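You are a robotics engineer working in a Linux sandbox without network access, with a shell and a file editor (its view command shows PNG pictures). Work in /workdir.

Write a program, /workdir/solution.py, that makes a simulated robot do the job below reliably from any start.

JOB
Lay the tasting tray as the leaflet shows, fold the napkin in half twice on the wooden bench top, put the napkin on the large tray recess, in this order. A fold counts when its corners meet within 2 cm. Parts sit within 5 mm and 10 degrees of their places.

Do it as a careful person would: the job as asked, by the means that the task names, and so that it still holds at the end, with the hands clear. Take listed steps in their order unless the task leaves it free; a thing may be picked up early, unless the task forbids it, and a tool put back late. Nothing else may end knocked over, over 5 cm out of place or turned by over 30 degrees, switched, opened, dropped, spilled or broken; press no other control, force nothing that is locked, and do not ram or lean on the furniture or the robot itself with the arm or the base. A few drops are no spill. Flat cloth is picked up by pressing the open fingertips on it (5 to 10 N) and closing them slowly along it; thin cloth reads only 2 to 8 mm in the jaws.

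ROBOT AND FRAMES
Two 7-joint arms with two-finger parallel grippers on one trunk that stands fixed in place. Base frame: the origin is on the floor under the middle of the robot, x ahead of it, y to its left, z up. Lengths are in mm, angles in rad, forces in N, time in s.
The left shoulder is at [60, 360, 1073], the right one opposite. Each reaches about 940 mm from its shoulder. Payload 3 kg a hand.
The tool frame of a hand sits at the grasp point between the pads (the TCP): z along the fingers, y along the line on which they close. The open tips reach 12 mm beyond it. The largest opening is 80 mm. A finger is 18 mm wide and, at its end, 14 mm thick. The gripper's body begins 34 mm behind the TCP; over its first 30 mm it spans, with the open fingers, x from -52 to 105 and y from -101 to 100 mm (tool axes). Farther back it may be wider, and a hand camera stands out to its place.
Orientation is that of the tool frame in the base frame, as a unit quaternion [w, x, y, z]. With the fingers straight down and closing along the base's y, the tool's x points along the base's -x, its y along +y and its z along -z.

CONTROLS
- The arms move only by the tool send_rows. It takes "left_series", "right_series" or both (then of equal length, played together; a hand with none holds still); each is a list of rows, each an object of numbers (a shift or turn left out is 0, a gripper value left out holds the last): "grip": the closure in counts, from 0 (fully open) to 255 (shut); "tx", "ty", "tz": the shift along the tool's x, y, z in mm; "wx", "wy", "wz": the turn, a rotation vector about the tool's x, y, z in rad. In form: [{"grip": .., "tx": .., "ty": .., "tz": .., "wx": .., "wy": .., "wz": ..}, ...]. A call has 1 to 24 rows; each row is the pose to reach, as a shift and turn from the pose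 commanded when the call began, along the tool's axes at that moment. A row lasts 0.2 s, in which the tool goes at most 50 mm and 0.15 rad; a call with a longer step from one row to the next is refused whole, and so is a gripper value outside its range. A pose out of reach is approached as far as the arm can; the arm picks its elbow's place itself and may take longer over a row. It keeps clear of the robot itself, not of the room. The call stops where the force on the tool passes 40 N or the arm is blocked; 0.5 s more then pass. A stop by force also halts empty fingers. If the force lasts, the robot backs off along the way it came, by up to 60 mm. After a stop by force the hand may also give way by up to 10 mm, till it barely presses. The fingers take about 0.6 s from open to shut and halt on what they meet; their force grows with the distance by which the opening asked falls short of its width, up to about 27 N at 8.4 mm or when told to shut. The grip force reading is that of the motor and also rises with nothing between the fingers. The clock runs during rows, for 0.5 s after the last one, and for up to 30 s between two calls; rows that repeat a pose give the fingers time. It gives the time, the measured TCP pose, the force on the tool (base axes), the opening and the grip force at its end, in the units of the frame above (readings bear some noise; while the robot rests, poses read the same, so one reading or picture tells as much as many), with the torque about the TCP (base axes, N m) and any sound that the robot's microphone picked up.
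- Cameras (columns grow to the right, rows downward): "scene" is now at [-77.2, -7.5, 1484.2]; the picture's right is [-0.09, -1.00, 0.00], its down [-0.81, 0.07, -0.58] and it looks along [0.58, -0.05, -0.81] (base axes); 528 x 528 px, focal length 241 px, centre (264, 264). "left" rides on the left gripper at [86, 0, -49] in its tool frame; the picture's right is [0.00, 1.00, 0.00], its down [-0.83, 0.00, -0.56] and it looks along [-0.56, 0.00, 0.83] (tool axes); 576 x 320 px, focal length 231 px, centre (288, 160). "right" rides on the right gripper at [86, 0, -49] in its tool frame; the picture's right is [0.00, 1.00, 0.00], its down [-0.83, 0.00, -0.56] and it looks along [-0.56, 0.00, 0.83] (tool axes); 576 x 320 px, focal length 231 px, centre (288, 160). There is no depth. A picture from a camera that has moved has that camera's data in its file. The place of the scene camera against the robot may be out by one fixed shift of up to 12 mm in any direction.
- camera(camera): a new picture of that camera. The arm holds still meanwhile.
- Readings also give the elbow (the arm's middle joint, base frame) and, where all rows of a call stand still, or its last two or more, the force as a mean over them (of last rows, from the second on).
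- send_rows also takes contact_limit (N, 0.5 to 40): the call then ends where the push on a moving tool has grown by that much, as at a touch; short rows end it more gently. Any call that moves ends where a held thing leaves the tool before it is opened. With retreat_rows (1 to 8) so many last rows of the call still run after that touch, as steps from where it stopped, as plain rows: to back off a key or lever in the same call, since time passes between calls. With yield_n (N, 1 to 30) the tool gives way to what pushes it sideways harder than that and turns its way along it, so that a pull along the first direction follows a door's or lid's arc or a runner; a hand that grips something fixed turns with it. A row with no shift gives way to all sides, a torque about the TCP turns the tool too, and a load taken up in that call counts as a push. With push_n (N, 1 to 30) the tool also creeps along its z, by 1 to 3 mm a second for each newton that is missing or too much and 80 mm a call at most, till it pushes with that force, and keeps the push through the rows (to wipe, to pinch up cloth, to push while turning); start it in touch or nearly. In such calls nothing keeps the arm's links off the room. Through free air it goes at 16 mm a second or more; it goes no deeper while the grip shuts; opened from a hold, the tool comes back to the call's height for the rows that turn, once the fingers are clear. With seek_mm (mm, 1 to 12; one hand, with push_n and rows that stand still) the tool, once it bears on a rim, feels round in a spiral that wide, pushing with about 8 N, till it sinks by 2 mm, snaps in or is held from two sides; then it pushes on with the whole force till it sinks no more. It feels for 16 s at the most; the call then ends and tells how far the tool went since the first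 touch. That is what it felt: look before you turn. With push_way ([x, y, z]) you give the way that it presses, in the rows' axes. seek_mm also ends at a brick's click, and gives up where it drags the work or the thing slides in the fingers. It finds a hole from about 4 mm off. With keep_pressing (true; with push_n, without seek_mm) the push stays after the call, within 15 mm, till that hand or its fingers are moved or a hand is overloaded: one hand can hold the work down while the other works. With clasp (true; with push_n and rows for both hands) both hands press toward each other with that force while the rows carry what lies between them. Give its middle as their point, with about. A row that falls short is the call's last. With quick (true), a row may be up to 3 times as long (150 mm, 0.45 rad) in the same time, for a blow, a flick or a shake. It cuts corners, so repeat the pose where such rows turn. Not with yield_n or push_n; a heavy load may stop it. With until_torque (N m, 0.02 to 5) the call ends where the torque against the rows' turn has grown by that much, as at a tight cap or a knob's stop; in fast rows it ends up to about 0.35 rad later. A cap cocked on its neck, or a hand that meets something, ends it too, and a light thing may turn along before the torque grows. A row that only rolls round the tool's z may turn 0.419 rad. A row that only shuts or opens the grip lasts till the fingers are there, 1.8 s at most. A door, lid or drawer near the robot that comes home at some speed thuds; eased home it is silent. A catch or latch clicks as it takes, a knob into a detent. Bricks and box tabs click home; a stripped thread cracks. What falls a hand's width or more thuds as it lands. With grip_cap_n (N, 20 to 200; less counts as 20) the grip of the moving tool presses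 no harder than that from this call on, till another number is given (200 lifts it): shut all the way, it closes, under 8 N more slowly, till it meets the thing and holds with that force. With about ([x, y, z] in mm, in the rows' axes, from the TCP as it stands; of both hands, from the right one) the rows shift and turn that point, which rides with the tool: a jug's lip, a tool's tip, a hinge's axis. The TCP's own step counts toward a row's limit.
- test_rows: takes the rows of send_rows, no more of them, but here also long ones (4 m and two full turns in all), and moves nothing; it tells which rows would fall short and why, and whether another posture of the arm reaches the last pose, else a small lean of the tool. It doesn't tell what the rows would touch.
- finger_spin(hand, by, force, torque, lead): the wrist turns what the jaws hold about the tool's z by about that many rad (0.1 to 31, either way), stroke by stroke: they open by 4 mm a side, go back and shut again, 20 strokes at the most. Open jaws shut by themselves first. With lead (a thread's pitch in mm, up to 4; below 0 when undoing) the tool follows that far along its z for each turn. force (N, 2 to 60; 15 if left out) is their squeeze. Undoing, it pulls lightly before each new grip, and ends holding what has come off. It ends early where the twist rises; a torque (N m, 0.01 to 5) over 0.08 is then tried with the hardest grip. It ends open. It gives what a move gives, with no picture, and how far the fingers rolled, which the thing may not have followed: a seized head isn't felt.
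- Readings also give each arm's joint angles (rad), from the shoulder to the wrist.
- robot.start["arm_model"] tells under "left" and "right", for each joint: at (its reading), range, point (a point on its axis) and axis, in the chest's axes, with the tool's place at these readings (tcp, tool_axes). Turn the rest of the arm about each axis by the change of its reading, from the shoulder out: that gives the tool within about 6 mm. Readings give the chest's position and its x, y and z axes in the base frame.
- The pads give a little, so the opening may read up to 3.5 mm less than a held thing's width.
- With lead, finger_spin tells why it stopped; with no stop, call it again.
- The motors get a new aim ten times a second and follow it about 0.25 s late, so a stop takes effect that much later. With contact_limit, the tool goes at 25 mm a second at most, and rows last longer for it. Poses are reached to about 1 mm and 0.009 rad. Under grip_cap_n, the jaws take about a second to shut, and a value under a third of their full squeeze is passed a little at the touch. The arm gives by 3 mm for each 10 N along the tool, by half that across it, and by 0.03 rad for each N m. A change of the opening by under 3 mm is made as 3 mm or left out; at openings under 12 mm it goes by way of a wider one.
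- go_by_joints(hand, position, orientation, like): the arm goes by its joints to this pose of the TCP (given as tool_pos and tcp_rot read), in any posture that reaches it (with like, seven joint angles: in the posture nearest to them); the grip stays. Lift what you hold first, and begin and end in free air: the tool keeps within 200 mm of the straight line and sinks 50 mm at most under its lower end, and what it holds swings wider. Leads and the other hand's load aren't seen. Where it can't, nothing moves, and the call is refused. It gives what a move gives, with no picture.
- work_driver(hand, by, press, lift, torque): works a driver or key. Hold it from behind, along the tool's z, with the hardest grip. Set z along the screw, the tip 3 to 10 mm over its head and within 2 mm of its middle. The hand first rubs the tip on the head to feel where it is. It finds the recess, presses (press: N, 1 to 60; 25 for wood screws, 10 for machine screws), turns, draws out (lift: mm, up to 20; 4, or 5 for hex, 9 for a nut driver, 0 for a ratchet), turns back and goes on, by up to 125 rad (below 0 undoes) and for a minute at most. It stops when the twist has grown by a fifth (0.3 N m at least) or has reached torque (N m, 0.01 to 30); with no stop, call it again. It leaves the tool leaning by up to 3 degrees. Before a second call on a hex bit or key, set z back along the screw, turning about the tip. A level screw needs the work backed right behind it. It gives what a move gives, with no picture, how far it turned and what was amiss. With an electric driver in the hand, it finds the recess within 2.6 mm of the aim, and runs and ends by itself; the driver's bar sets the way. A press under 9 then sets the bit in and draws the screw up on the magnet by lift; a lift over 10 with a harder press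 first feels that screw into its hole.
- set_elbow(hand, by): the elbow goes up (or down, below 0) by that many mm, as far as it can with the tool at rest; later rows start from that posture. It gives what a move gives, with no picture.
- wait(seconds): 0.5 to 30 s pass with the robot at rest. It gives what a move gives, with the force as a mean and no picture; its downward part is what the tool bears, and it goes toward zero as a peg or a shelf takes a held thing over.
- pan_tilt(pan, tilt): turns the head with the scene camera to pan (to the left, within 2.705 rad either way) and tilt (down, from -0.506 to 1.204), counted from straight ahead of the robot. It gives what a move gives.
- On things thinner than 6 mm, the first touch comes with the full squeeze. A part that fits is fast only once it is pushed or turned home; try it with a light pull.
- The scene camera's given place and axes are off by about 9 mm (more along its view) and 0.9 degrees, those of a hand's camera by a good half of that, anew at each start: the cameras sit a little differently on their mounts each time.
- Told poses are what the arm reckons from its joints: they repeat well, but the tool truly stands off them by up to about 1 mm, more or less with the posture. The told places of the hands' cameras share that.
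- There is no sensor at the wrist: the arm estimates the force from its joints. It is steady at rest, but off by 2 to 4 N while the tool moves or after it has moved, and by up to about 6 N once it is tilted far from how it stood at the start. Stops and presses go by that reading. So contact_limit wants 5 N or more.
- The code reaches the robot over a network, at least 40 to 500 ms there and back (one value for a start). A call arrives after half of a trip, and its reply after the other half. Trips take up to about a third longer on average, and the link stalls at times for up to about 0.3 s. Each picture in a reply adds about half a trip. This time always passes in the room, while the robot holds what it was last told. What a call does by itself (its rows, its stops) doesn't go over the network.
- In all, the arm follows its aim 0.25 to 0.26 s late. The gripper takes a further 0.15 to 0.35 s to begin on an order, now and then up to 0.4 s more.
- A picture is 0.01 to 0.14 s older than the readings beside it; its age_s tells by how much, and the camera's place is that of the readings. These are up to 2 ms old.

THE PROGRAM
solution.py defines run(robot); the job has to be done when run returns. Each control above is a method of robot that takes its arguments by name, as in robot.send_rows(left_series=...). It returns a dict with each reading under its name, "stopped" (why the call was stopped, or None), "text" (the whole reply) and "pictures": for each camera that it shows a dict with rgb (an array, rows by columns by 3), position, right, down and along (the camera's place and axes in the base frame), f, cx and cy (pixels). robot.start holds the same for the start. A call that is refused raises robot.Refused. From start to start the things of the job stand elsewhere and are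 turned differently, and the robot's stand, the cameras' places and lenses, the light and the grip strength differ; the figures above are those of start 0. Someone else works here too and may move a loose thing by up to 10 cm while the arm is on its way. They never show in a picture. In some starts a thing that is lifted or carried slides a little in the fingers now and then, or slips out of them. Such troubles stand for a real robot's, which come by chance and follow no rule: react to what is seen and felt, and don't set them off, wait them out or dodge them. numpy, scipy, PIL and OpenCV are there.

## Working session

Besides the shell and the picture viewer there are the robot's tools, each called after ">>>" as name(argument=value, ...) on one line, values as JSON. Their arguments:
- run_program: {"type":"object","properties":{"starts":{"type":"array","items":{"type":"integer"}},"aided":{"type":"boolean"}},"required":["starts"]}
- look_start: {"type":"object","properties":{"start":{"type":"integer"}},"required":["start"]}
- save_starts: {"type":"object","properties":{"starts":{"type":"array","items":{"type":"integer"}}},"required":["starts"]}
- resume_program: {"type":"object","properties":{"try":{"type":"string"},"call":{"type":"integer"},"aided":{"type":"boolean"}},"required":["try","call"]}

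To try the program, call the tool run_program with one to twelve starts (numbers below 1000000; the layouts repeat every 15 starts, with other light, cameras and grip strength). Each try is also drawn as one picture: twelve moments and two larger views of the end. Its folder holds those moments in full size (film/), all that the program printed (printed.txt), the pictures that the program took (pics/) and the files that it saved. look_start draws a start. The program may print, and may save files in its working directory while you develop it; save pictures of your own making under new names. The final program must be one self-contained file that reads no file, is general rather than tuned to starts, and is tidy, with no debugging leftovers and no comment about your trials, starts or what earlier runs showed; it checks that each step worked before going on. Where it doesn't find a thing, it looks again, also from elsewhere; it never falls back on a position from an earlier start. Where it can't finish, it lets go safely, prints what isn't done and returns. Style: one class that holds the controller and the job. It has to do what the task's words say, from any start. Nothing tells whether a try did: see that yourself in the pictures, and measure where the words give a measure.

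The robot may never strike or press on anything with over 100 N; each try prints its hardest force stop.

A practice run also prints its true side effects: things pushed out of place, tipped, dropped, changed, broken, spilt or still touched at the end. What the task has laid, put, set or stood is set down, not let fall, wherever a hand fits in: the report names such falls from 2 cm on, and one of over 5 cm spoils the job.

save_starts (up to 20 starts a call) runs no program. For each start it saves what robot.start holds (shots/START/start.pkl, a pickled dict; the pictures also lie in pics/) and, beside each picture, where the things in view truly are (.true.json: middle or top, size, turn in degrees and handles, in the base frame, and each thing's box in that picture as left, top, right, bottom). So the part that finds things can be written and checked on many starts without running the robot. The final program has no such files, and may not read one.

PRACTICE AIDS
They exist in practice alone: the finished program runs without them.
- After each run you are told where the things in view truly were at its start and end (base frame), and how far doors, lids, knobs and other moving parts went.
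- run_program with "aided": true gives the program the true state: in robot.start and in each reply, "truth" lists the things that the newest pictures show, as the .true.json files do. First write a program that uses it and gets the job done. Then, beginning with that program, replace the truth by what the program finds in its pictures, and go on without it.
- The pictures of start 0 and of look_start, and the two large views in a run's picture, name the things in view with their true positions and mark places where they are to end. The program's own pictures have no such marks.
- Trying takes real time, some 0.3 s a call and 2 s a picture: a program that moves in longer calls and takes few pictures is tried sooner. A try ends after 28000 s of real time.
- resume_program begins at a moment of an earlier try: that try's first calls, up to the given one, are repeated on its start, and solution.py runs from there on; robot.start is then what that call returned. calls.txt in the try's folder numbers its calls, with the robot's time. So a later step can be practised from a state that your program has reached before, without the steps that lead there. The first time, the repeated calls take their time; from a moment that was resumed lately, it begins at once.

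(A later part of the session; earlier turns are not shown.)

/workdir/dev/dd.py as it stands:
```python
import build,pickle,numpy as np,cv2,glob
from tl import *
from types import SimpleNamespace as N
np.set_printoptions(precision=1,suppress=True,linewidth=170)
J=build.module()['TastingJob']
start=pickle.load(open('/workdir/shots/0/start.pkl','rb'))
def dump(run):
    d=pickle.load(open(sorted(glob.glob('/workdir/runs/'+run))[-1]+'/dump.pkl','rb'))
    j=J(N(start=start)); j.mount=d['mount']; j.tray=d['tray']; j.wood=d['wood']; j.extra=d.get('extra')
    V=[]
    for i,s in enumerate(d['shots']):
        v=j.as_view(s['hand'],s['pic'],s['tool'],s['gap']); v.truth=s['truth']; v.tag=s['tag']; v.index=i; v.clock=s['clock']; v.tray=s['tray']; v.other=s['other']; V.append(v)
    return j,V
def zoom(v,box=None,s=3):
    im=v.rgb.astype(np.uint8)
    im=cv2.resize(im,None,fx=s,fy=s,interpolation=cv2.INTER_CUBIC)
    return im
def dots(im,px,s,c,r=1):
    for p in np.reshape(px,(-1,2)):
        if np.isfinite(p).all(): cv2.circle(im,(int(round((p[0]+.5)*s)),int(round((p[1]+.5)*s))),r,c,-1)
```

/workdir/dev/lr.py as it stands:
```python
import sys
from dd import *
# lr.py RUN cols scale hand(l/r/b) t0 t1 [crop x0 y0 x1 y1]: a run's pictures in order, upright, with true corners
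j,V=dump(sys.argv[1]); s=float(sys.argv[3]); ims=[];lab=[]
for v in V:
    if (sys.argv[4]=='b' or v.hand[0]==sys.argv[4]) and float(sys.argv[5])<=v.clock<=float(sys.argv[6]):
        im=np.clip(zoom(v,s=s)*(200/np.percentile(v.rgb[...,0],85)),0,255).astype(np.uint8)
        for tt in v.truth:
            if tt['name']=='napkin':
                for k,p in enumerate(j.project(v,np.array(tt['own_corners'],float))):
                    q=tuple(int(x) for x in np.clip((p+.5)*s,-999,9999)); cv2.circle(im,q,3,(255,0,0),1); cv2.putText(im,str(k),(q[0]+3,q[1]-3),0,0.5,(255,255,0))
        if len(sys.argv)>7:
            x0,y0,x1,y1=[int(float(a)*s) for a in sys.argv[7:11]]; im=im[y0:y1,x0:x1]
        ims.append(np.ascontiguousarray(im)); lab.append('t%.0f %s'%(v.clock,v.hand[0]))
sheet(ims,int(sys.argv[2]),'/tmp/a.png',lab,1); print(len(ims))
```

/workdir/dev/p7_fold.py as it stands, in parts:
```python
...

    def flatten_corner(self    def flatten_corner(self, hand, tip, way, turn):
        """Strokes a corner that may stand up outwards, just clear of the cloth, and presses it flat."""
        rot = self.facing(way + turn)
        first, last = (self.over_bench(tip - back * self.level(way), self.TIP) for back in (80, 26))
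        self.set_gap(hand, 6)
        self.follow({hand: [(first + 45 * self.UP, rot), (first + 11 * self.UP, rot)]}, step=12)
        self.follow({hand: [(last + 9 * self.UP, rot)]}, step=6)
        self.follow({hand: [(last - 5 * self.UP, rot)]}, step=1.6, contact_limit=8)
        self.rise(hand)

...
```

```bash
cd /workdir/dev; cat p6_cloth.py
```

```text
    # ------------------------------------------------------------------ seeing the napkin

    def napkin_outline(self, view, height=2.0):
        """The napkin's outline on the bench, counter-clockwise at every millimetre, and which of its points
        are truly its rim rather than the picture's; or None."""
        low = np.array([480.0, self.tray[1] - 100])
        pixels = self.project(view, self.grid(low, low + [560, 900], 1.0, self.bench + height))
        seen = self.sample(view.clear, pixels) > 0.99
        cloth = (self.sample(self.likeness(view, "napkin"), pixels) > 0.5) & seen
        cloth = cv2.morphologyEx(cloth.astype(np.uint8), cv2.MORPH_OPEN, np.ones((3, 3), np.uint8))
        cloth = cv2.morphologyEx(cloth, cv2.MORPH_CLOSE, np.ones((5, 5), np.uint8))
        contours = cv2.findContours(cloth, cv2.RETR_EXTERNAL, cv2.CHAIN_APPROX_NONE)[0]
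        contour = max(contours, key=cv2.contourArea, default=None)
        if contour is None or cv2.contourArea(contour) < 1500:
            return None
        cells = ndimage.gaussian_filter1d(contour[:, 0, ::-1].astype(float), 1.5, axis=0, mode="wrap")
        run = np.r_[0, np.cumsum(np.linalg.norm(np.diff(cells, axis=0), axis=1))]
        cells = np.stack([np.interp(np.arange(run[-1]), run, column) for column in cells.T], -1)
        inner = ndimage.binary_erosion(seen, iterations=4)
        return Record(points=low + cells, sure=inner[tuple(np.round(cells).astype(int).T)],
                      area=cv2.contourArea(contour))

    def corner_at(self, outline, index, legs=(10, 45)):
        """The corner at an outline's point: its tip, the way into the cloth, its opening angle, and whether
        it is clean, that is square, sharp and in full view."""
        point = outline.points[index]
        sides = [np.take(outline.points, index + side * np.arange(*legs), 0, mode="wrap") for side in (-1, 1)]
        ways = self.unit([side[len(side) // 2:].mean(0) - side[:len(side) // 2].mean(0) for side in sides])
        opening = (self.heading(ways[0]) - self.heading(ways[1])) % 360
        inward = self.level(self.heading(ways[1]) + opening / 2)
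        tip, blunt = point, np.inf
        if 40 < opening < 140:
            meeting = sides[0].mean(0) + ways[0] * np.linalg.solve(ways.T, sides[1].mean(0) - sides[0].mean(0))[0]
            blunt = np.linalg.norm(outline.points - meeting, axis=1).min()
            tip = meeting if blunt < 8 else point
        sure = bool(np.take(outline.sure, index + np.arange(-25, 26), mode="wrap").all())
        return Record(tip=tip, inward=inward, opening=opening, index=index, sure=sure, blunt=blunt,
                      clean=sure and blunt < 8 and 64 < opening < 116)

    def farthest_corner(self, outline, way):
        return self.corner_at(outline, int(np.argmax(outline.points @ np.asarray(way, float)[:2])))

    def corners(self, outline):
        """All corners that stand out from an outline."""
        ahead, behind = (np.roll(outline.points, shift, 0) - outline.points for shift in (-22, 22))
        sharpness = np.where(ahead[:, 0] * behind[:, 1] > ahead[:, 1] * behind[:, 0],
                             np.linalg.norm(ahead + behind, axis=1), 0)
        peaks = (sharpness == ndimage.maximum_filter1d(sharpness, 35, mode="wrap")) & (sharpness > 16)
        return [self.corner_at(outline, int(index)) for index in np.flatnonzero(peaks)]

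    def crookedness(self, outline, first, last):
        """How far a stretch of an outline strays from the straight line between its ends."""
        points = np.take(outline.points, np.arange(min(first, last), max(first, last) + 1), 0, mode="wrap")
        return float(np.abs((points - points[0]) @ self.level(self.heading(points[-1] - points[0]) + 90)).max())

    def rectangle(self, outline):
        """The rectangle round an outline: its middle, its short and long side, the heading of the long one,
        and the share of it that is cloth."""
        middle, sides, angle = cv2.minAreaRect(outline.points.astype(np.float32))
        return Record(middle=np.array(middle), short=min(sides), long=max(sides), fill=outline.area / np.prod(sides),
                      yaw=angle + 90 * (sides[1] > sides[0]))

    def hanging_shape(self):
        """Points that the lower part of the napkin fills as it hangs from the left hand. The right hand looks at it
        from three sides, from so low that nothing on the bench is behind it."""
        top = self.pose("left")[0]
        axes = [np.arange(*span, 3.0) for span in (top[0] + [-135, 135], top[1] + [-135, 135], (self.bench + 125, top[2] - 110))]
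        cells = np.stack(np.meshgrid(*axes, indexing="ij"), -1)
        votes = np.zeros(cells.shape[:3], int)
        self.set_gap("right", 80)
        for yaw in (112, 52, 82):
            view = self.look_at("right", self.over_bench(top, 220), 280, yaw, 70, (0, -8))
            if view is not None:
                pixels = self.project(view, cells)
                cloth = self.sample(cv2.dilate(self.likeness(view, "napkin"), np.ones((3, 3))), pixels) > 0.4
                votes += np.where(cloth, 1, -3) * (self.sample(view.clear, pixels) > 0.99)
        labels, count = ndimage.label(votes >= 2, np.ones((3, 3, 3)))
        sizes = np.bincount(labels.ravel())[1:]
        if not count or sizes.max() < 300:
            raise self.Trouble("the napkin is not seen to hang from the fingers")
        return cells[labels == 1 + np.argmax(sizes)]

    # ------------------------------------------------------------------ handling cloth

    BODY_HEIGHT = 19.0
    PINCH_DEPTH = 18.0
    PINCH_GAP = 44.0
    ONE_LAYER = 2.7

    def level(self, yaw):
        return self.turn("z", yaw)[:2, 0]

    def over_bench(self, point, height):
        return np.r_[point[:2], self.bench + height]

    def reaching(self, hand, place, yaw, pitch=0.0):
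        """A pose with the fingers down, leaning away from the shoulder as far as it takes to get there,
        and raised if the hand would then touch the bench or its body the tray."""
        place = np.array(place, float)
        outward = (place - self.forward(hand, self.joints(hand))[2][1]) * [1, 1, 0]
        for angle in (0, 8, -8, 16, 24, 32, 42, 50):
            rot = self.turn(np.cross(outward, self.UP), angle) @ self.facing(yaw, pitch)
            if self.posture(hand, place + 6 * self.unit(outward), rot) is not None:
                break
        depth = max(self.hand_depth(rot, 0.0) + 3, self.hand_depth(rot, 0.0, slice(2)) + self.BODY_HEIGHT)
        return np.r_[place[:2], max(place[2], self.bench + depth)], rot

    def pinching_pose(self, hand, point, yaws, gap, floor=0.0):
        """A pose within reach that has both fingertips on the bench around a point, or None. It is the most upright
        one that closes most nearly the way of the first yaw."""
        for pitch, yaw in sorted(itertools.product((0, 7, -7, 14, -14, -22, -30, -35), yaws),
                                 key=lambda pair: abs(pair[0]) + abs(self.wrap(pair[1] - yaws[0], 180))):
            rot = self.facing(yaw, pitch)
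            place = self.over_bench(point, floor + self.hand_depth(rot, gap, slice(2, None))) - rot[:, 2] * [8, 8, 0]
            if all(self.posture(hand, place + shift, rot) is not None for shift in ([3, 0, -6], [0, 0, 60])):
                return place, rot
        return None

    def has_cloth(self, hand):
        return 0.6 < self.gap(hand) < 16 and self.state[hand + "_grasp_force"] > 3

    def touch_down(self, poses):
        """Lowers hands to poses that have their fingertips on the bench, till they feel it."""
        if not self.follow({hand: [(place + 18 * self.UP, rot)] for hand, (place, rot) in poses.items()}, step=12):
            raise self.Trouble("a hand was stopped on its way to the napkin")
        self.follow({hand: [(place - 6 * self.UP, rot)] for hand, (place, rot) in poses.items()}, step=1.6, contact_limit=6)

    def bear_on(self, gap, floor=0.0, **aims):
        """Sets open fingertips on the cloth. A hand's aim is a point and the yaws that it may take."""
        poses = {hand: self.pinching_pose(hand, *aim, gap, floor) for hand, aim in aims.items()}
        if None in poses.values():
            raise self.Trouble("the napkin is out of reach")
        for hand, (place, rot) in poses.items():
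            self.set_gap(hand, gap)
            if not self.travel(hand, place + 50 * self.UP, rot):
                raise self.Trouble("a hand was stopped on its way to the napkin")
        self.touch_down(poses)

    def rise(self, *hands):
        self.follow({hand: [(self.pose(hand)[0] + 50 * self.UP, self.pose(hand)[1])] for hand in hands}, step=12)

    def pinch(self, gap=PINCH_GAP, **aims):
        """Presses open fingertips on the cloth, closes them slowly and tells whether they all hold it."""
        self.bear_on(gap, **aims)
        rows = [{}] * 2 + [{"grip": self.counts(g)} for g in np.linspace(gap, 0, int(gap / 6) + 1)]
        self.call("send_rows", **{hand + "_series": rows for hand in aims}, push_n=7)
        missed = [hand for hand in aims if not self.has_cloth(hand)]
        if missed:
            self.release(*missed)
        return not missed

    def unpinch(self, gap=PINCH_GAP, floor=0.0, **shifts):
        """Opens the fingers slowly while they press on the bench, which smooths out the ridge that they held.
        Meanwhile each hand moves by its shift."""
        poses = {hand: self.pose(hand) for hand in shifts}
        self.touch_down({hand: (self.over_bench(place, floor + self.hand_depth(rot, 2.0, slice(2, None))), rot)
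                         for hand, (place, rot) in poses.items()})
        series = {}
        for hand, shift in shifts.items():
            local = self.pose(hand)[1].T @ np.r_[shift, 0]
            series[hand + "_series"] = [{}] * 3 + [
                dict(zip(("tx", "ty", "tz"), (local * share).tolist()), grip=self.counts(8 + share * (gap - 8)))
                for share in np.minimum(np.arange(10) / 7, 1)]
        self.call("send_rows", **series, push_n=6)
        self.rise(*shifts)

    def shove(self, hand, point, yaw, goal, turn, floor=0.0):
        """Slides the napkin as a whole under two fingertips, so that a point of it gets to a goal, and turns it."""
        self.bear_on(80, floor, **{hand: (point, (yaw,))})
        (place, rot), middle = self.pose(hand), np.r_[point, 0]
        path = [(middle + share * np.r_[goal - point, 0] + spin @ (place - middle), spin @ rot)
                for share in np.linspace(0, 1, 2 + int(abs(turn) / 30))[1:] for spin in [self.turn("z", share * turn)]]
        done = self.follow({hand: path}, step=8, swing=0.05, push_n=5)
        self.rise(hand)
        if not done:
            raise self.Trouble("the hand that slid the napkin was stopped")

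    def aim_at(self, corner, turns, deeper=0.0):
        """The aim for a pinch whose ridge runs from a point of the outline into the cloth."""
        return corner.tip + (self.PINCH_DEPTH + deeper) * corner.inward, self.heading(corner.inward) + np.array(turns)

    def release(self, *hands, gap=30.0):
        self.call("send_rows", **{hand + "_series": [{"grip": self.counts(max(g, self.gap(hand)))}
                                                     for g in np.linspace(10, gap, 4)] for hand in hands})
        self.rise(*hands)

    def yaw_of(self, hand):
        """The hand's yaw, counted on through the range that its wrist turns through."""
        (place, rot), angles = self.pose(hand), self.joints(hand)
        rough = self.heading(place - self.forward(hand, angles)[2][1]) + np.degrees(angles[6]) * self.WRIST_SENSE[hand]
        return rough + self.wrap(self.heading(rot[:, 1]) - 90 - rough)

    def catch_tip(self):
        """The right hand takes the lowest tip of the napkin that hangs from the left one."""
        for bite in (12, 18, 25):
            shape = self.hanging_shape()
            above = shape[:, 2].min() - self.bench - 215
            if above > 35:
                self.line("left", self.pose("left")[0] - above * self.UP, step=12)
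                self.call("wait", seconds=1.0)
                shape = self.hanging_shape()
            lowest = shape[shape[:, 2] < shape[:, 2].min() + 4]
            lowest = lowest[np.argmin(np.linalg.norm(lowest - lowest.mean(0), axis=1))]
            near = shape[(np.abs(shape[:, 2] - lowest[2] - bite) < 7) & (np.linalg.norm(shape - lowest, axis=1) < bite + 22)]
            point = np.r_[near[:, :2].mean(0), lowest[2] + bite]
            above = shape[(shape[:, 2] > point[2]) & (shape[:, 2] < point[2] + 70)][::3]
            poses = [(point + 3 * rot[:, 2], rot) for rot in (self.facing(yaw, 100) for yaw in (70, 85, 55, 100, 40))]
            poses.sort(key=lambda pose: -min(self.clearance(*pose, 80, above), 8) // 4)
            place, rot = next((pose for pose in poses if self.posture("right", *pose) is not None), poses[0])
            dip = min(35, place[2] - self.bench - self.hand_depth(rot) - 8) * self.UP
            way = [(place - 130 * rot[:, 2] * [1, 1, 0] - dip, rot), (place - 15 * rot[:, 2] * [1, 1, 0] - dip, rot)]
            if self.follow({"right": way}, step=25) and self.line("right", place, rot, step=8):
                self.set_gap("right", 0, rows=6)
                if self.has_cloth("right"):
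                    return
                self.set_gap("right", 80)
            self.follow({"right": way[::-1]}, step=25)
        raise self.Trouble("the hanging tip of the napkin was not caught")

    def span(self):
        return float(np.linalg.norm(self.pose("left")[0] - self.pose("right")[0]))

    def stretch(self, most):
        """Takes the left hand away from the right one till the napkin is taut, eases it, and returns the span."""
        (left, rot), right = self.pose("left"), self.pose("right")[0]
        way = self.unit(left - right)
        self.line("left", right + most * way, rot, step=4, contact_limit=6)
        self.line("left", self.pose("left")[0] - 10 * way, rot, step=10)
        return self.span()

    def lead(self, step=18.0, **paths):
        """Takes hands that hold cloth through stations (point, height, yaw and, if wanted, pitch),
        and sees that they still hold it."""
        done = self.follow({hand: [self.reaching(hand, self.over_bench(point, height), *turns)
                                   for point, height, *turns in path] for hand, path in paths.items()}, step=step)
        if not all(self.has_cloth(hand) for hand in paths):
            raise self.Trouble("the napkin slipped out of the fingers")
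        if not done:
            raise self.Trouble("a hand that held the napkin was stopped")

    def lead_pair(self, stations, heading, span, stances=((45, 0), (45, 0)), step=18.0):
        """Takes both hands abreast through stations (middle, height). On the way to the first one they swing round
        to this heading and span, and each to its stance: how far it is turned inward, and its pitch."""
        (left, left_rot), (right, right_rot) = (self.pose(hand) for hand in self.HANDS)
        last = np.r_[(left + right)[:2] / 2, np.linalg.norm((left - right)[:2]), left[2] - self.bench, right[2] - self.bench,
                     self.wrap(self.heading(left - right) - 90), self.yaw_of("left"), self.yaw_of("right"),
                     [self.heading(-rot[2, ::-2]) for rot in (left_rot, right_rot)]]
        (left_splay, left_pitch), (right_splay, right_pitch) = stances
        paths = {hand: [] for hand in self.HANDS}
        for middle, height in stations:
            goal = np.r_[middle, span, height, height, heading, heading - left_splay, heading + right_splay,
                         left_pitch, right_pitch]
            for values in np.linspace(last, goal, 2 + int(np.abs(goal - last)[5:].max() / 20))[1:]:
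                for index, hand in enumerate(self.HANDS):
                    point = values[:2] + (0.5 - index) * values[2] * self.level(values[5] + 90)
                    paths[hand].append((point, *values[[3 + index, 6 + index, 8 + index]]))
            last = goal
        self.lead(step, **paths)

    def lift_clear(self, *hands, height=60.0):
        """Takes hands that have pinched cloth straight up from the bench."""
        places = {hand: self.pose(hand)[0] for hand in hands}
        self.follow({hand: [(self.over_bench(place, max(height, place[2] - self.bench)), self.pose(hand)[1])]
                     for hand, place in places.items()}, step=12)

    def see_corner(self, near):
        """A close look at the corner that points towards the robot."""
        self.set_gap("left", 80)
        for _ in range(2):
            view = self.look_at("left", self.over_bench(near, 0), 230, 0, -15, (0, 10, 20, 30, 40))
            outline = view and self.napkin_outline(view)
            if not outline:
                break
            corner = self.farthest_corner(outline, [-1, 0])
            if corner.sure:
                return corner
            near = corner.tip
        raise self.Trouble("the napkin's corner is not where it was laid")

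    def take_corner(self, near):
        """The left hand pinches the corner that is expected at a place, and only that one."""
        for deeper in (0, 4):
            corner = self.see_corner(near)
            near = corner.tip
            if self.pinch(left=self.aim_at(corner, (0, -25), deeper)):
                if self.gap("left") > self.ONE_LAYER:
                    raise self.Trouble("the pinch at a corner caught more than one layer")
                return
        raise self.Trouble("the pinch at a corner caught nothing")
```

```bash
cd /workdir/dev; sed -i 's/    def flatten_corner(self    def flatten_corner(self, hand/    def flatten_corner(self, hand/' p7_fold.py; python3 mr.py x e_u.py 042_start1@139; cat e_u.py; cat e_ul.py | head -40; cat e_6.py e_q.py; cat e_log.py e_cloth.py; cat mr.py build.py
```

```text
042_start1 (139, 290.8, 'camera')


def st(j, tag, hand='left'):
    j.snap(tag); C = j.own(); p = j.pose(hand)[0]
    D = np.linalg.norm(C[:, None] - C, axis=-1)[np.triu_indices(4, 1)]
    j.log('MARK', tag, 'tcp', j.lane_xy(p[:2] - j.lane.origin), round(p[2] - 740), 'gap', j.gap(hand), j.corner_list(), D.round() if D.max() < 120 else '')

def touch(j, hand, limit=6):
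    p, R = j.pose(hand); z = j.bench + j.hand_depth(R, j.gap(hand), slice(2, None))
    j.line(hand, np.r_[p[:2], z + 10], R, step=10)
    j.line(hand, np.r_[p[:2], z - 6], R, step=1.6, contact_limit=limit)

def unpinch(j, hand, gap, force=6):
    touch(j, hand)
    rows = [{}] * 3 + [{"grip": j.counts(g)} for g in np.linspace(8, gap, int(gap / 6))] + [{}] * 2
    j.call("send_rows", **{hand + "_series": rows}, push_n=force)
    j.line(hand, j.pose(hand)[0] + 50 * j.UP, step=12)

def begin(robot):
    j = resumed(robot)
    j.lane = Record(origin=j.more['lane'], yaw=j.LANE_YAW); j.brink = Record(origin=j.more['brink'], yaw=0.0)
    return j

def stacks(j):
    C = j.own()[:, :2]; order = np.argsort(C @ j.level(55)); r, l = C[order[:2]].mean(0), C[order[2:]].mean(0)
    yaw = j.heading(l - r) - 90
    return l, r, yaw, j.level(yaw), j.level(yaw + 90)

class F2(Cl):
    def rise(self, *hands):
        if self.state[hands[0] + '_finger_gap'] < 25 and hasattr(self, 'strip'):
            for h in hands: self.shoot(h)
            self.log('MARK before rise', self.pose('left')[0], self.corner_list(self.strip))
            super().rise(*hands); self.shoot(hands[0]); self.log('MARK after', self.corner_list(self.strip))
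        else: super().rise(*hands)
    def follow(self, paths, **k):
        if k.get('step') == 10 and len(paths.get('left', [])) == len(self.SWEEP):
            self.shoot('left'); self.log('MARK gripped', self.gap('left'), self.corner_list(self.strip))
            for p in (paths['left'][:1], paths['left'][1:3], paths['left'][3:]):
                ok = super().follow({'left': p}, **k); self.shoot('left')
                self.log('MARK sweep', self.pose('left')[0], self.corner_list(self.strip))
            return ok
        return super().follow(paths, **k)

def run(robot):
    j = begin(robot); j.__class__ = F2
    try:
        o = j.survey_napkin(); j.is_folded(o, 304)
        j.second_fold(o); j.set_gap('left', 80)
        o = j.square_at(j.spot(j.brink, 200, 45), 'left', 0, 4); j.is_folded(o, 152)
        j.carry_napkin(o); j.centre_napkin(); j.final()
    except Exception:
        j.log(traceback.format_exc())
    j.dump()


def st(j, tag, hand='left'):
    j.snap(tag); C = j.own(); p = j.pose(hand)[0]
    D = np.linalg.norm(C[:, None] - C, axis=-1)[np.triu_indices(4, 1)]
    j.log('MARK', tag, 'tcp', j.lane_xy(p[:2] - j.lane.origin), round(p[2] - 740), 'gap', j.gap(hand), j.corner_list(), D.round() if D.max() < 120 else '')

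def touch(j, hand, limit=6):
    p, R = j.pose(hand); z = j.bench + j.hand_depth(R, j.gap(hand), slice(2, None))
    j.line(hand, np.r_[p[:2], z + 10], R, step=10)
    j.line(hand, np.r_[p[:2], z - 6], R, step=1.6, contact_limit=limit)

def unpinch(j, hand, gap, force=6):
    touch(j, hand)
    rows = [{}] * 3 + [{"grip": j.counts(g)} for g in np.linspace(8, gap, int(gap / 6))] + [{}] * 2
    j.call("send_rows", **{hand + "_series": rows}, push_n=force)
    j.line(hand, j.pose(hand)[0] + 50 * j.UP, step=12)

def begin(robot):
    j = resumed(robot)
    j.lane = Record(origin=j.more['lane'], yaw=j.LANE_YAW); j.brink = Record(origin=j.more['brink'], yaw=0.0)
    return j

def stacks(j):
    C = j.own()[:, :2]; order = np.argsort(C @ j.level(55)); r, l = C[order[:2]].mean(0), C[order[2:]].mean(0)
    yaw = j.heading(l - r) - 90
    return l, r, yaw, j.level(yaw), j.level(yaw + 90)


def run(robot):
    j = Cl(robot)
    try:
        j.lay_tray(j.calibrate())
        j.log('LAID')
        j.do_napkin()
        j.final()
    except Exception:
        j.log(traceback.format_exc())
    j.dump()


def run(robot):
    j = Cl(robot)
    try:
        for view in j.calibrate():
            j.note_parts(view)
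        for slot in j.CAKES + ("card",):
            if slot not in j.loose: j.search_for(slot)
        for slot in j.CAKES + ("card",):
            if j.to_tray(j.loose[slot].place)[1] > 225: j.lay(slot)
        j.log('LAID')
        j.do_napkin()
        j.final()
    except Exception:
        j.log(traceback.format_exc())
    j.dump()


import pickle, traceback, time, os
np.set_printoptions(precision=1, suppress=True, linewidth=170)
class Dev(TastingJob):
    out = None
    def log(self, *a):
        if Dev.out is None: Dev.out = open('log.txt', 'w')
        print('%.0f' % self.state['clock'], *a, file=Dev.out, flush=True)
    def shoot(self, hand):
        o = self.robot.camera(camera=hand)
        v = self.as_view(hand, o['pictures'][hand], self.pose(hand), self.gap(hand))
        v.truth = o.get('truth', [])
        self.last_truth = v.truth
        self.shots = getattr(self, 'shots', [])
        import inspect
        tag = '/'.join(f.function for f in inspect.stack()[1:5] if f.function not in ('look_at', 'wrapped', 'run', '<listcomp>', '<module>', '_run_code', '_run_module_as_main'))
        v.index = len(self.shots)
        self.shots.append(dict(hand=hand, pic=o['pictures'][hand], tool=v.tool, gap=v.gap, truth=v.truth, tag=tag, clock=self.state['clock'],
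                               tray=None if self.tray is None else self.tray.copy(), other=self.pose('left' if hand == 'right' else 'right')))
        nap = [t for t in v.truth if t['name'] == 'napkin']
        if nap and getattr(self, 'show_napkin', False): self.log('   shot', v.index, hand, tag, np.array(nap[0]['own_corners']).astype(int).tolist(), nap[0]['lies_open'])
        return v
    def call(self, control, **a):
        ok = super().call(control, **a)
        if not ok: self.log('  STOP', self.state['stopped'][:70].replace('the force on the tool','F').replace('stopped in ','').replace('changed by as much as','chg'), 'z', [(round(float(self.pose(h)[0][2]),1), self.state[h+'_force']) for h in self.HANDS if h+'_series' in a])
        extra = [x for x in self.state['text'].split('\n') if not x.startswith(('left', 'right', 'chest', 'head', 'clock', 'stopped'))]
        extra = [x for x in extra if x.strip() and 'stops so far' not in x and 'picture' not in x]
        if extra: self.log('  TEXT', str(extra)[:160])
        return ok
    def truth_of(self, part):
        key = {'cake': 'petit', 'fork': 'fork', 'card': 'card'}[part.kind]
        c = part.place + (27 * part.rot[:, 0] if part.kind == 'fork' else -4.4 * part.rot[:, 2] if part.kind == 'card' else 0)
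        T = [t for t in self.last_truth if key in t['name']]
        if not T: return ''
        t = min(T, key=lambda t: np.linalg.norm(t['centre'] - c))
        return 'err %s yaw %.0f tilt %s/%.0f' % (c - t['centre'], self.wrap(self.heading(part.rot[:, 0]) - t['yaw'] - 90, 90), t['tilt'], np.degrees(np.arccos(min(1, part.rot[2, 2]))))
    def inspect(self, slot):
        p = super().inspect(slot); self.log('inspect', slot, p.place, '%.2f' % p.support, self.truth_of(p)); return p
    def search_for(self, slot):
        self.log('search', slot); super().search_for(slot)
    def pick(self, slot, hand, plan):
        ok = super().pick(slot, hand, plan)
        self.log('pick', slot, hand, ok, 'cost %.1f' % plan.cost, plan.hold[0], 'pitch %.0f' % np.degrees(np.arcsin(plan.hold[1][2, 0])), 'lean', plan.lean, 'gap', self.gap(hand), self.state[hand + '_grasp_force']); return ok
    def put_down(self, slot, hand, plan, relay):
        h = plan.hold[0].copy()
        try: r = super().put_down(slot, hand, plan, relay)
        except self.Trouble as e: self.log('TROUBLE', e); raise
        if np.abs(h - plan.hold[0]).max() > 1: self.log('  HOLD changed', slot, h, plan.hold[0])
        return r
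    def route(self, slot, hand, hold, place, rot):
        t = time.process_time(); w = super().route(slot, hand, hold, place, rot)
        top = max(p[2] for p, _ in w) - self.bench - hold[0][2] - self.STANCE[self.loose[slot].kind]
        self.log('  route', slot, len(w), 'top %.0f' % top, 'HIGH' if top > 45 else '', 'cpu %.1f' % (time.process_time() - t)); return w
    def carry(self, slot, hand, hold, place, rot):
        try: super().carry(slot, hand, hold, place, rot)
        finally:
            if 'truth' in self.robot.start:
                self.shoot(hand); self.log('  carried', slot, self.gap(hand), self.truth_of(self.held_part(hand, self.loose[slot], hold)))
    def set_gap(self, hand, gap, rows=1, **k):
        if gap == 14 and self.lane is None and 'truth' in self.robot.start:
            self.shoot(hand); t=[t for t in self.last_truth if 'card' in t['name']]
            if t: self.log('  card before release', self.to_tray(t[0]['centre']), t[0]['tilt'], self.to_tray(self.pose(hand)[0]))
        return super().set_gap(hand, gap, rows, **k)
    def follow(self, paths, **k):
        ok = super().follow(paths, **k)
        if not ok and not self.state['stopped']: self.log('  SHORT', {h: (self.pose(h)[0], p[-1][0], self.joints(h)) for h, p in paths.items()})
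        return ok
    def measure_seated(self, slot, views):
        part, ok = super().measure_seated(slot, views)
        self.log('seated', slot, ok, part.place - self.seat(slot).place, '%.2f' % part.support, self.truth_of(part)); return part, ok
    def dump(self):
        pickle.dump(dict(shots=getattr(self, 'shots', []), mount=self.mount, tray=self.tray, wood=self.wood, laid=self.laid, extra=getattr(self, 'extra', None), model=self.model, more=getattr(self, 'more', {})), open('dump.pkl', 'wb'))


class Cl(Dev):
    show_napkin = False
    def note(self, t): self.log('NOTE', t)
    def own(self):
        nap = [t for t in getattr(self, 'last_truth', []) if t['name'] == 'napkin']
        return np.array(nap[0]['own_corners'], float) if nap else None
    def held_corner(self, hand):
        C = self.own()
        if C is None: return ''
        d = np.linalg.norm(C - self.pose(hand)[0], axis=1); k = np.argsort(d)
        return 'c%d@%.0f' % (k[0], d[k[0]]) + (' c%d@%.0f' % (k[1], d[k[1]]) if d[k[1]] < 70 else '')
    def snap(self, tag):
        if 'truth' not in self.robot.start and not getattr(self, 'aided', False): return
        o = self.robot.camera(camera='scene')
        self.more = getattr(self, 'more', {}); self.scenes = getattr(self, 'scenes', [])
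        self.scenes.append((tag, self.state['clock'], o['pictures']['scene'], o.get('truth', [])))
        if any(t['name'] == 'napkin' for t in o.get('truth', [])): self.last_truth = o['truth']
        self.extra = self.scenes
    def pinch(self, *a, **aims):
        ok = super().pinch(*a, **aims)
        for hand in aims:
            self.shoot(hand)
        self.log('pinch', *['%s y%.0f p%.0f gap %.1f %s;' % (h[0], self.yaw_of(h), np.degrees(np.arcsin(-self.pose(h)[1][2, 0])), self.gap(h), self.held_corner(h)) for h in aims])
        return ok
    def touch_down(self, poses):
        super().touch_down(poses)
        self.log('touch', [(round(self.pose(h)[0][2] - p[2], 1), self.state[h + '_force'][2]) for h, (p, R) in poses.items()])
    def farthest_corner(self, o, way):
        c = super().farthest_corner(o, way); C = self.own()
        t = '' if C is None else 'c%d@%.0f' % (np.argmin(np.linalg.norm(C[:, :2] - c.tip, axis=1)), np.linalg.norm(C[:, :2] - c.tip, axis=1).min())
        self.log('corner', c.tip.round(), '%.0f open %.0f blunt %.0f' % (self.heading(c.inward), c.opening, c.blunt), c.sure, c.clean, t); return c
    def hanging_shape(self):
        S = super().hanging_shape(); C = self.own(); p = S[S[:, 2] < S[:, 2].min() + 4].mean(0); top = self.pose('left')[0]
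        self.log('hangs', (p - top).round(), '' if C is None else (C[np.argsort(C[:, 2])[:2]] - p).round().tolist()); return S
    def catch_tip(self):
        super().catch_tip(); self.shoot('right')
        self.log('caught', self.gap('right'), 'y%.0f' % self.yaw_of('right'), self.held_corner('right'))
    def stretch(self, most):
        a = self.span(); s = super().stretch(most); self.log('stretch %.0f -> %.0f of %.0f' % (a, s, most), np.array(self.state['left_force'][:2])); return s
    def find_lane(self, view):
        super().find_lane(view); self.log('lane', self.lane.origin, self.brink.origin, '%.1f' % self.brink.yaw); self.more = dict(getattr(self, 'more', {}), lane=self.lane.origin, brink=self.brink.origin)
    def call(self, control, **a):
        if 'contact_limit' in a and self.lane is not None:
            return TastingJob.call(self, control, **a)
        q = self.joints(a['hand']) if control == 'set_elbow' else None
        ok = super().call(control, **a)
        if q is not None: self.log('elbow', a['hand'][0], q[:3], self.joints(a['hand'])[:3])
        if control == 'wait' and self.lane is not None:
            self.snap('hang'); self.log('hung', *[(h[0], self.gap(h), self.held_corner(h)) for h in self.HANDS if self.has_cloth(h)])
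        return ok
    def lane_xy(self, d): return (np.asarray(d)[..., :2] @ self.turn('z', self.LANE_YAW)[:2, :2]).round()
    def corner_list(self, lane=None):
        C = self.own(); lane = lane or self.lane
        if C is None: return ''
        L = np.c_[(C[:, :2] - lane.origin) @ self.turn('z', lane.yaw)[:2, :2], C[:, 2] - 740].round().astype(int)
        return ' '.join('%d,%d,%d' % tuple(c) for c in L)
    def pairs(self, n):
        C = self.own()
        return '' if C is None else np.sort(np.linalg.norm(C[:, None] - C, axis=-1)[np.triu_indices(4, 1)])[:n].round().astype(int)
    def is_folded(self, o, long):
        r = self.rectangle(o); ok = super().is_folded(o, long)
        self.log('MARK folded', int(long), ok, '%.0fx%.0f fill %.2f' % (r.long, r.short, r.fill), self.pairs(2 if long > 200 else 6)); return ok
    def final(self):
        self.take_turn('left'); self.set_gap('left', 80)
        v = self.look_at('left', self.from_tray((0, 102, 0)), 330, 0, 0, (0, 10, 20, 30))
        t = [t for t in v.truth if t['name'] == 'napkin']
        if t: self.log('MARK final', (self.to_tray(t[0]['centre']) - [0, 102.3, 0]).round(), self.pairs(6))
    def take_two_corners(self, *a):
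        self.log('STEP take_two_corners'); return super().take_two_corners(*a)
    def second_fold(self, *a):
        self.log('STEP second_fold'); super().second_fold(*a); self.snap('f2'); self.log('MARK f2 done', self.corner_list(self.strip))
    def strip_at_brink(self):
        s = self.strip = super().strip_at_brink(); self.log('MARK strip', s.origin, '%.1f len %.0f sides %.0f %.0f' % (s.yaw, s.length, s.side, s.far_side), self.corner_list(s)); return s
    def far_corner(self, o, s):
        n = super().far_corner(o, s)
        if self.has_cloth('left'): self.log('MARK far', n, 'gap', self.gap('left'), self.corner_list(s))
        return n
    def carry_napkin(self, *a):
        self.log('STEP carry_napkin'); return super().carry_napkin(*a)
    def square_at(self, *a):
        o = super().square_at(*a); r = self.rectangle(o)
        self.log('MARK square', (self.to_tray(np.r_[r.middle, 0])[:2] - [0, 102.3]).round(), '%.0f %.0fx%.0f' % (self.wrap(r.yaw - self.tray[3], 90), r.long, r.short), self.pairs(6), 'tray', self.tray[[0, 1, 3]]); return o
    def lay_corners(self, tips, span):
        super().lay_corners(tips, span); self.snap('released')
        self.log('MARK laid', self.lane_xy(np.array(tips) - self.lane.origin).astype(int).tolist(), 'span %.0f' % span, self.corner_list())
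    def trailing_corners(self, span):
        c = super().trailing_corners(span); self.log('MARK trailing', self.lane_xy(np.array([k.tip for k in c]) - self.lane.origin).astype(int).tolist(), ''.join('FT'[bool(k.clean)] for k in c), self.corner_list()); return c
# mr.py MARKER e_x.py RUN... : dev build for resume_program at the (last) log line of each RUN that holds MARKER (RUN@call gives the call)
import sys,pickle,base64,glob,build,os,re
S=[]
for run in sys.argv[3:]:
    run,*at=run.split('@')
    d='/workdir/runs/'+run
    D=pickle.load(open(d+'/dump.pkl','rb')); D.pop('shots'); D.pop('extra',None)
    calls=[(int(l.split()[0]),float(l.split()[1]),l.split()[3]) for l in open(d+'/calls.txt') if l[0].isdigit()]
    if at: c=[x for x in calls if x[0]==int(at[0])][0]
    else:
        t=float([l for l in open(d+'/log.txt') if re.search(sys.argv[1],l)][-1].split()[0])
        c=[x for x in calls if x[1]<t+0.9][-1]
    S.append((c[1],D)); print(run,c)
src=build.source().rstrip('\n')+'\n'+open('e_log.py').read()+open('e_cloth.py').read()+'''
import base64
def resumed(robot, cls=None):
    S = pickle.loads(base64.b64decode(%r))
    D = min(S, key=lambda s: abs(s[0] - robot.start['clock']))[1]
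    robot.start.setdefault('arm_model', D['model'])
    j = (cls or Cl)(robot)
    j.mount, j.tray, j.wood, j.laid = D['mount'], D['tray'], D['wood'], D['laid']
    j.more = dict(D.get('more', {}))
    for k, v in j.more.items(): setattr(j, k, v)
    return j
'''%base64.b64encode(pickle.dumps(S)).decode()+open(sys.argv[2]).read()
open('/workdir/solution.py','w').write(src); compile(src,'s','exec')
import sys,glob,os
# build.py [experiment file]  -> /workdir/solution.py
here=os.path.dirname(os.path.abspath(__file__))
def source():
    return ''.join(open(f).read() for f in sorted(glob.glob(here+'/p[0-9]*_*.py')))
def module():
    g={}; exec(compile(source(),'job','exec'),g); return g
if __name__=='__main__':
    s=source().rstrip('\n')+'\n'
    tail=''.join(open(f).read() for f in sys.argv[1:]) if len(sys.argv)>1 else '\n\ndef run(robot):\n    TastingJob(robot).work()\n'
    open('/workdir/solution.py','w').write(s+tail)
    compile(s+tail,'solution','exec')
```

>>> resume_program(try="042_start1", call=139, aided=true)

```text
start 1: the program ran to its end; ended at 479 s after 87 calls; force stops 0; side effects: none; picture: runs/047_start1/film.png
truly, at the start (base frame, mm): tasting tray middle [841.0, -161.0, 747.0], turned -91.0 degrees; flavour card middle [689.0, 194.0, 773.0], turned -77.0 degrees; iced petit four middle [628.0, -146.0, 763.0], turned 91.0 degrees; iced petit four middle [603.0, 19.0, 761.0], turned -89.0 degrees; iced petit four middle [671.0, -231.0, 763.0], turned 85.0 degrees; iced petit four middle [628.0, -49.0, 763.0], turned 78.0 degrees; cake fork middle [594.0, -339.0, 746.0], turned 163.0 degrees; cake fork middle [692.0, -365.0, 746.0], turned 1.0 degrees; napkin middle [769.0, 231.0, 757.0], its own corners [[746.0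, 321.0, 742.0], [732.0, 242.0, 749.0], [831.0, 117.0, 741.0], [781.0, 278.0, 761.0]], 25% lying open; wooden bench top top [874.0, 370.0, 740.0], turned -90.0 degrees; large tray recess top [843.0, -59.0, 749.0], turned -91.0 degrees; clothes peg middle [642.0, 395.0, 748.0], turned -10.0 degrees; sample plate middle [654.0, -90.0, 743.0], turned -91.0 degrees
truly, at the end (base frame, mm): tasting tray middle [841.0, -161.0, 747.0], turned -91.0 degrees; flavour card middle [918.0, -264.0, 782.0], turned -91.0 degrees; iced petit four middle [628.0, -146.0, 763.0], turned 91.0 degrees; iced petit four middle [603.0, 19.0, 761.0], turned -89.0 degrees; iced petit four middle [671.0, -231.0, 763.0], turned 85.0 degrees; iced petit four middle [628.0, -49.0, 763.0], turned 78.0 degrees; cake fork middle [594.0, -339.0, 746.0], turned 163.0 degrees; cake fork middle [692.0, -365.0, 746.0], turned 1.0 degrees; napkin middle [837.0, -57.0, 753.0], its own corners [[771.0, 22.0, 759.0], [768.0, 10.0, 756.0], [771.0, 23.0, 750.0], [766.0, 20.0, 750.0]], 25% lying open; wooden bench top top [874.0, 370.0, 740.0], turned -90.0 degrees; large tray recess top [843.0, -59.0, 749.0], turned -91.0 degrees; sample plate middle [654.0, -90.0, 743.0], turned -91.0 degrees; leaflet middle [1085.0, -53.0, 873.0], turned -90.0 degrees
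```

```bash
cd /workdir/dev; grep -E "MARK|NOTE|Trace|Error" ../runs/047_start1/log.txt | cut -c1-190; python3 lr.py 047_start1 4 0.6 l 340 400
```

```text
303 MARK folded 304 True 320x150 fill 0.92 [6 6]
323 MARK strip [550.  224.2] 2.9 len 286 sides 74 71 -13,76,-5 -17,76,-8 293,70,1 287,68,2
337 MARK gripped 2.7 -17,79,-1 -22,74,-4 293,69,1 287,68,2
339 MARK sweep [541.8 241.  761.4] -18,77,11 -21,73,11 293,69,1 287,68,2
343 MARK sweep [595.4 244.2 782.2] 27,74,52 30,69,55 293,69,1 287,68,2
348 MARK sweep [765.9 252.9 789. ] 215,81,53 208,75,57 293,69,1 287,68,2
348 MARK far [289.6  69. ] gap 2.4 215,81,53 208,75,57 293,69,1 287,68,2
355 MARK before rise [811.8 249.4 766.5] 290,70,14 274,69,32 295,69,1 290,70,2
357 MARK after 292,69,10 286,68,10 295,69,1 290,71,2
368 MARK before rise [819.1 288.2 756.2] 293,70,3 288,71,4 296,69,1 292,73,1
372 MARK after 292,70,9 287,71,8 295,70,1 290,74,1
372 MARK f2 done 292,70,9 287,71,8 295,70,1 290,74,1
380 MARK square [-83. 294.] 3 164x157 [ 5  6  8  9  9 11] tray [ 840.9 -161.    -1.2]
380 MARK folded 152 True 164x157 fill 0.90 [ 5  6  8  9  9 11]
403 MARK square [-167.  261.] 0 157x156 [ 5  6  8 10 10 11] tray [ 840.9 -161.    -1.2]
454 MARK square [-8.  2.] 0 165x158 [ 6  9 11 12 13 14] tray [ 840.9 -161.4   -1.2]
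454 MARK folded 152 True 165x158 fill 0.95 [ 6  9 11 12 13 14]
469 MARK square [-0.  2.] -1 165x160 [ 6  9 10 12 13 15] tray [ 840.7 -161.4   -1.2]
469 MARK folded 152 True 165x160 fill 0.94 [ 6  9 10 12 13 15]
478 MARK final [-6.  2.  4.] [ 6  9 10 12 13 15]
8
```

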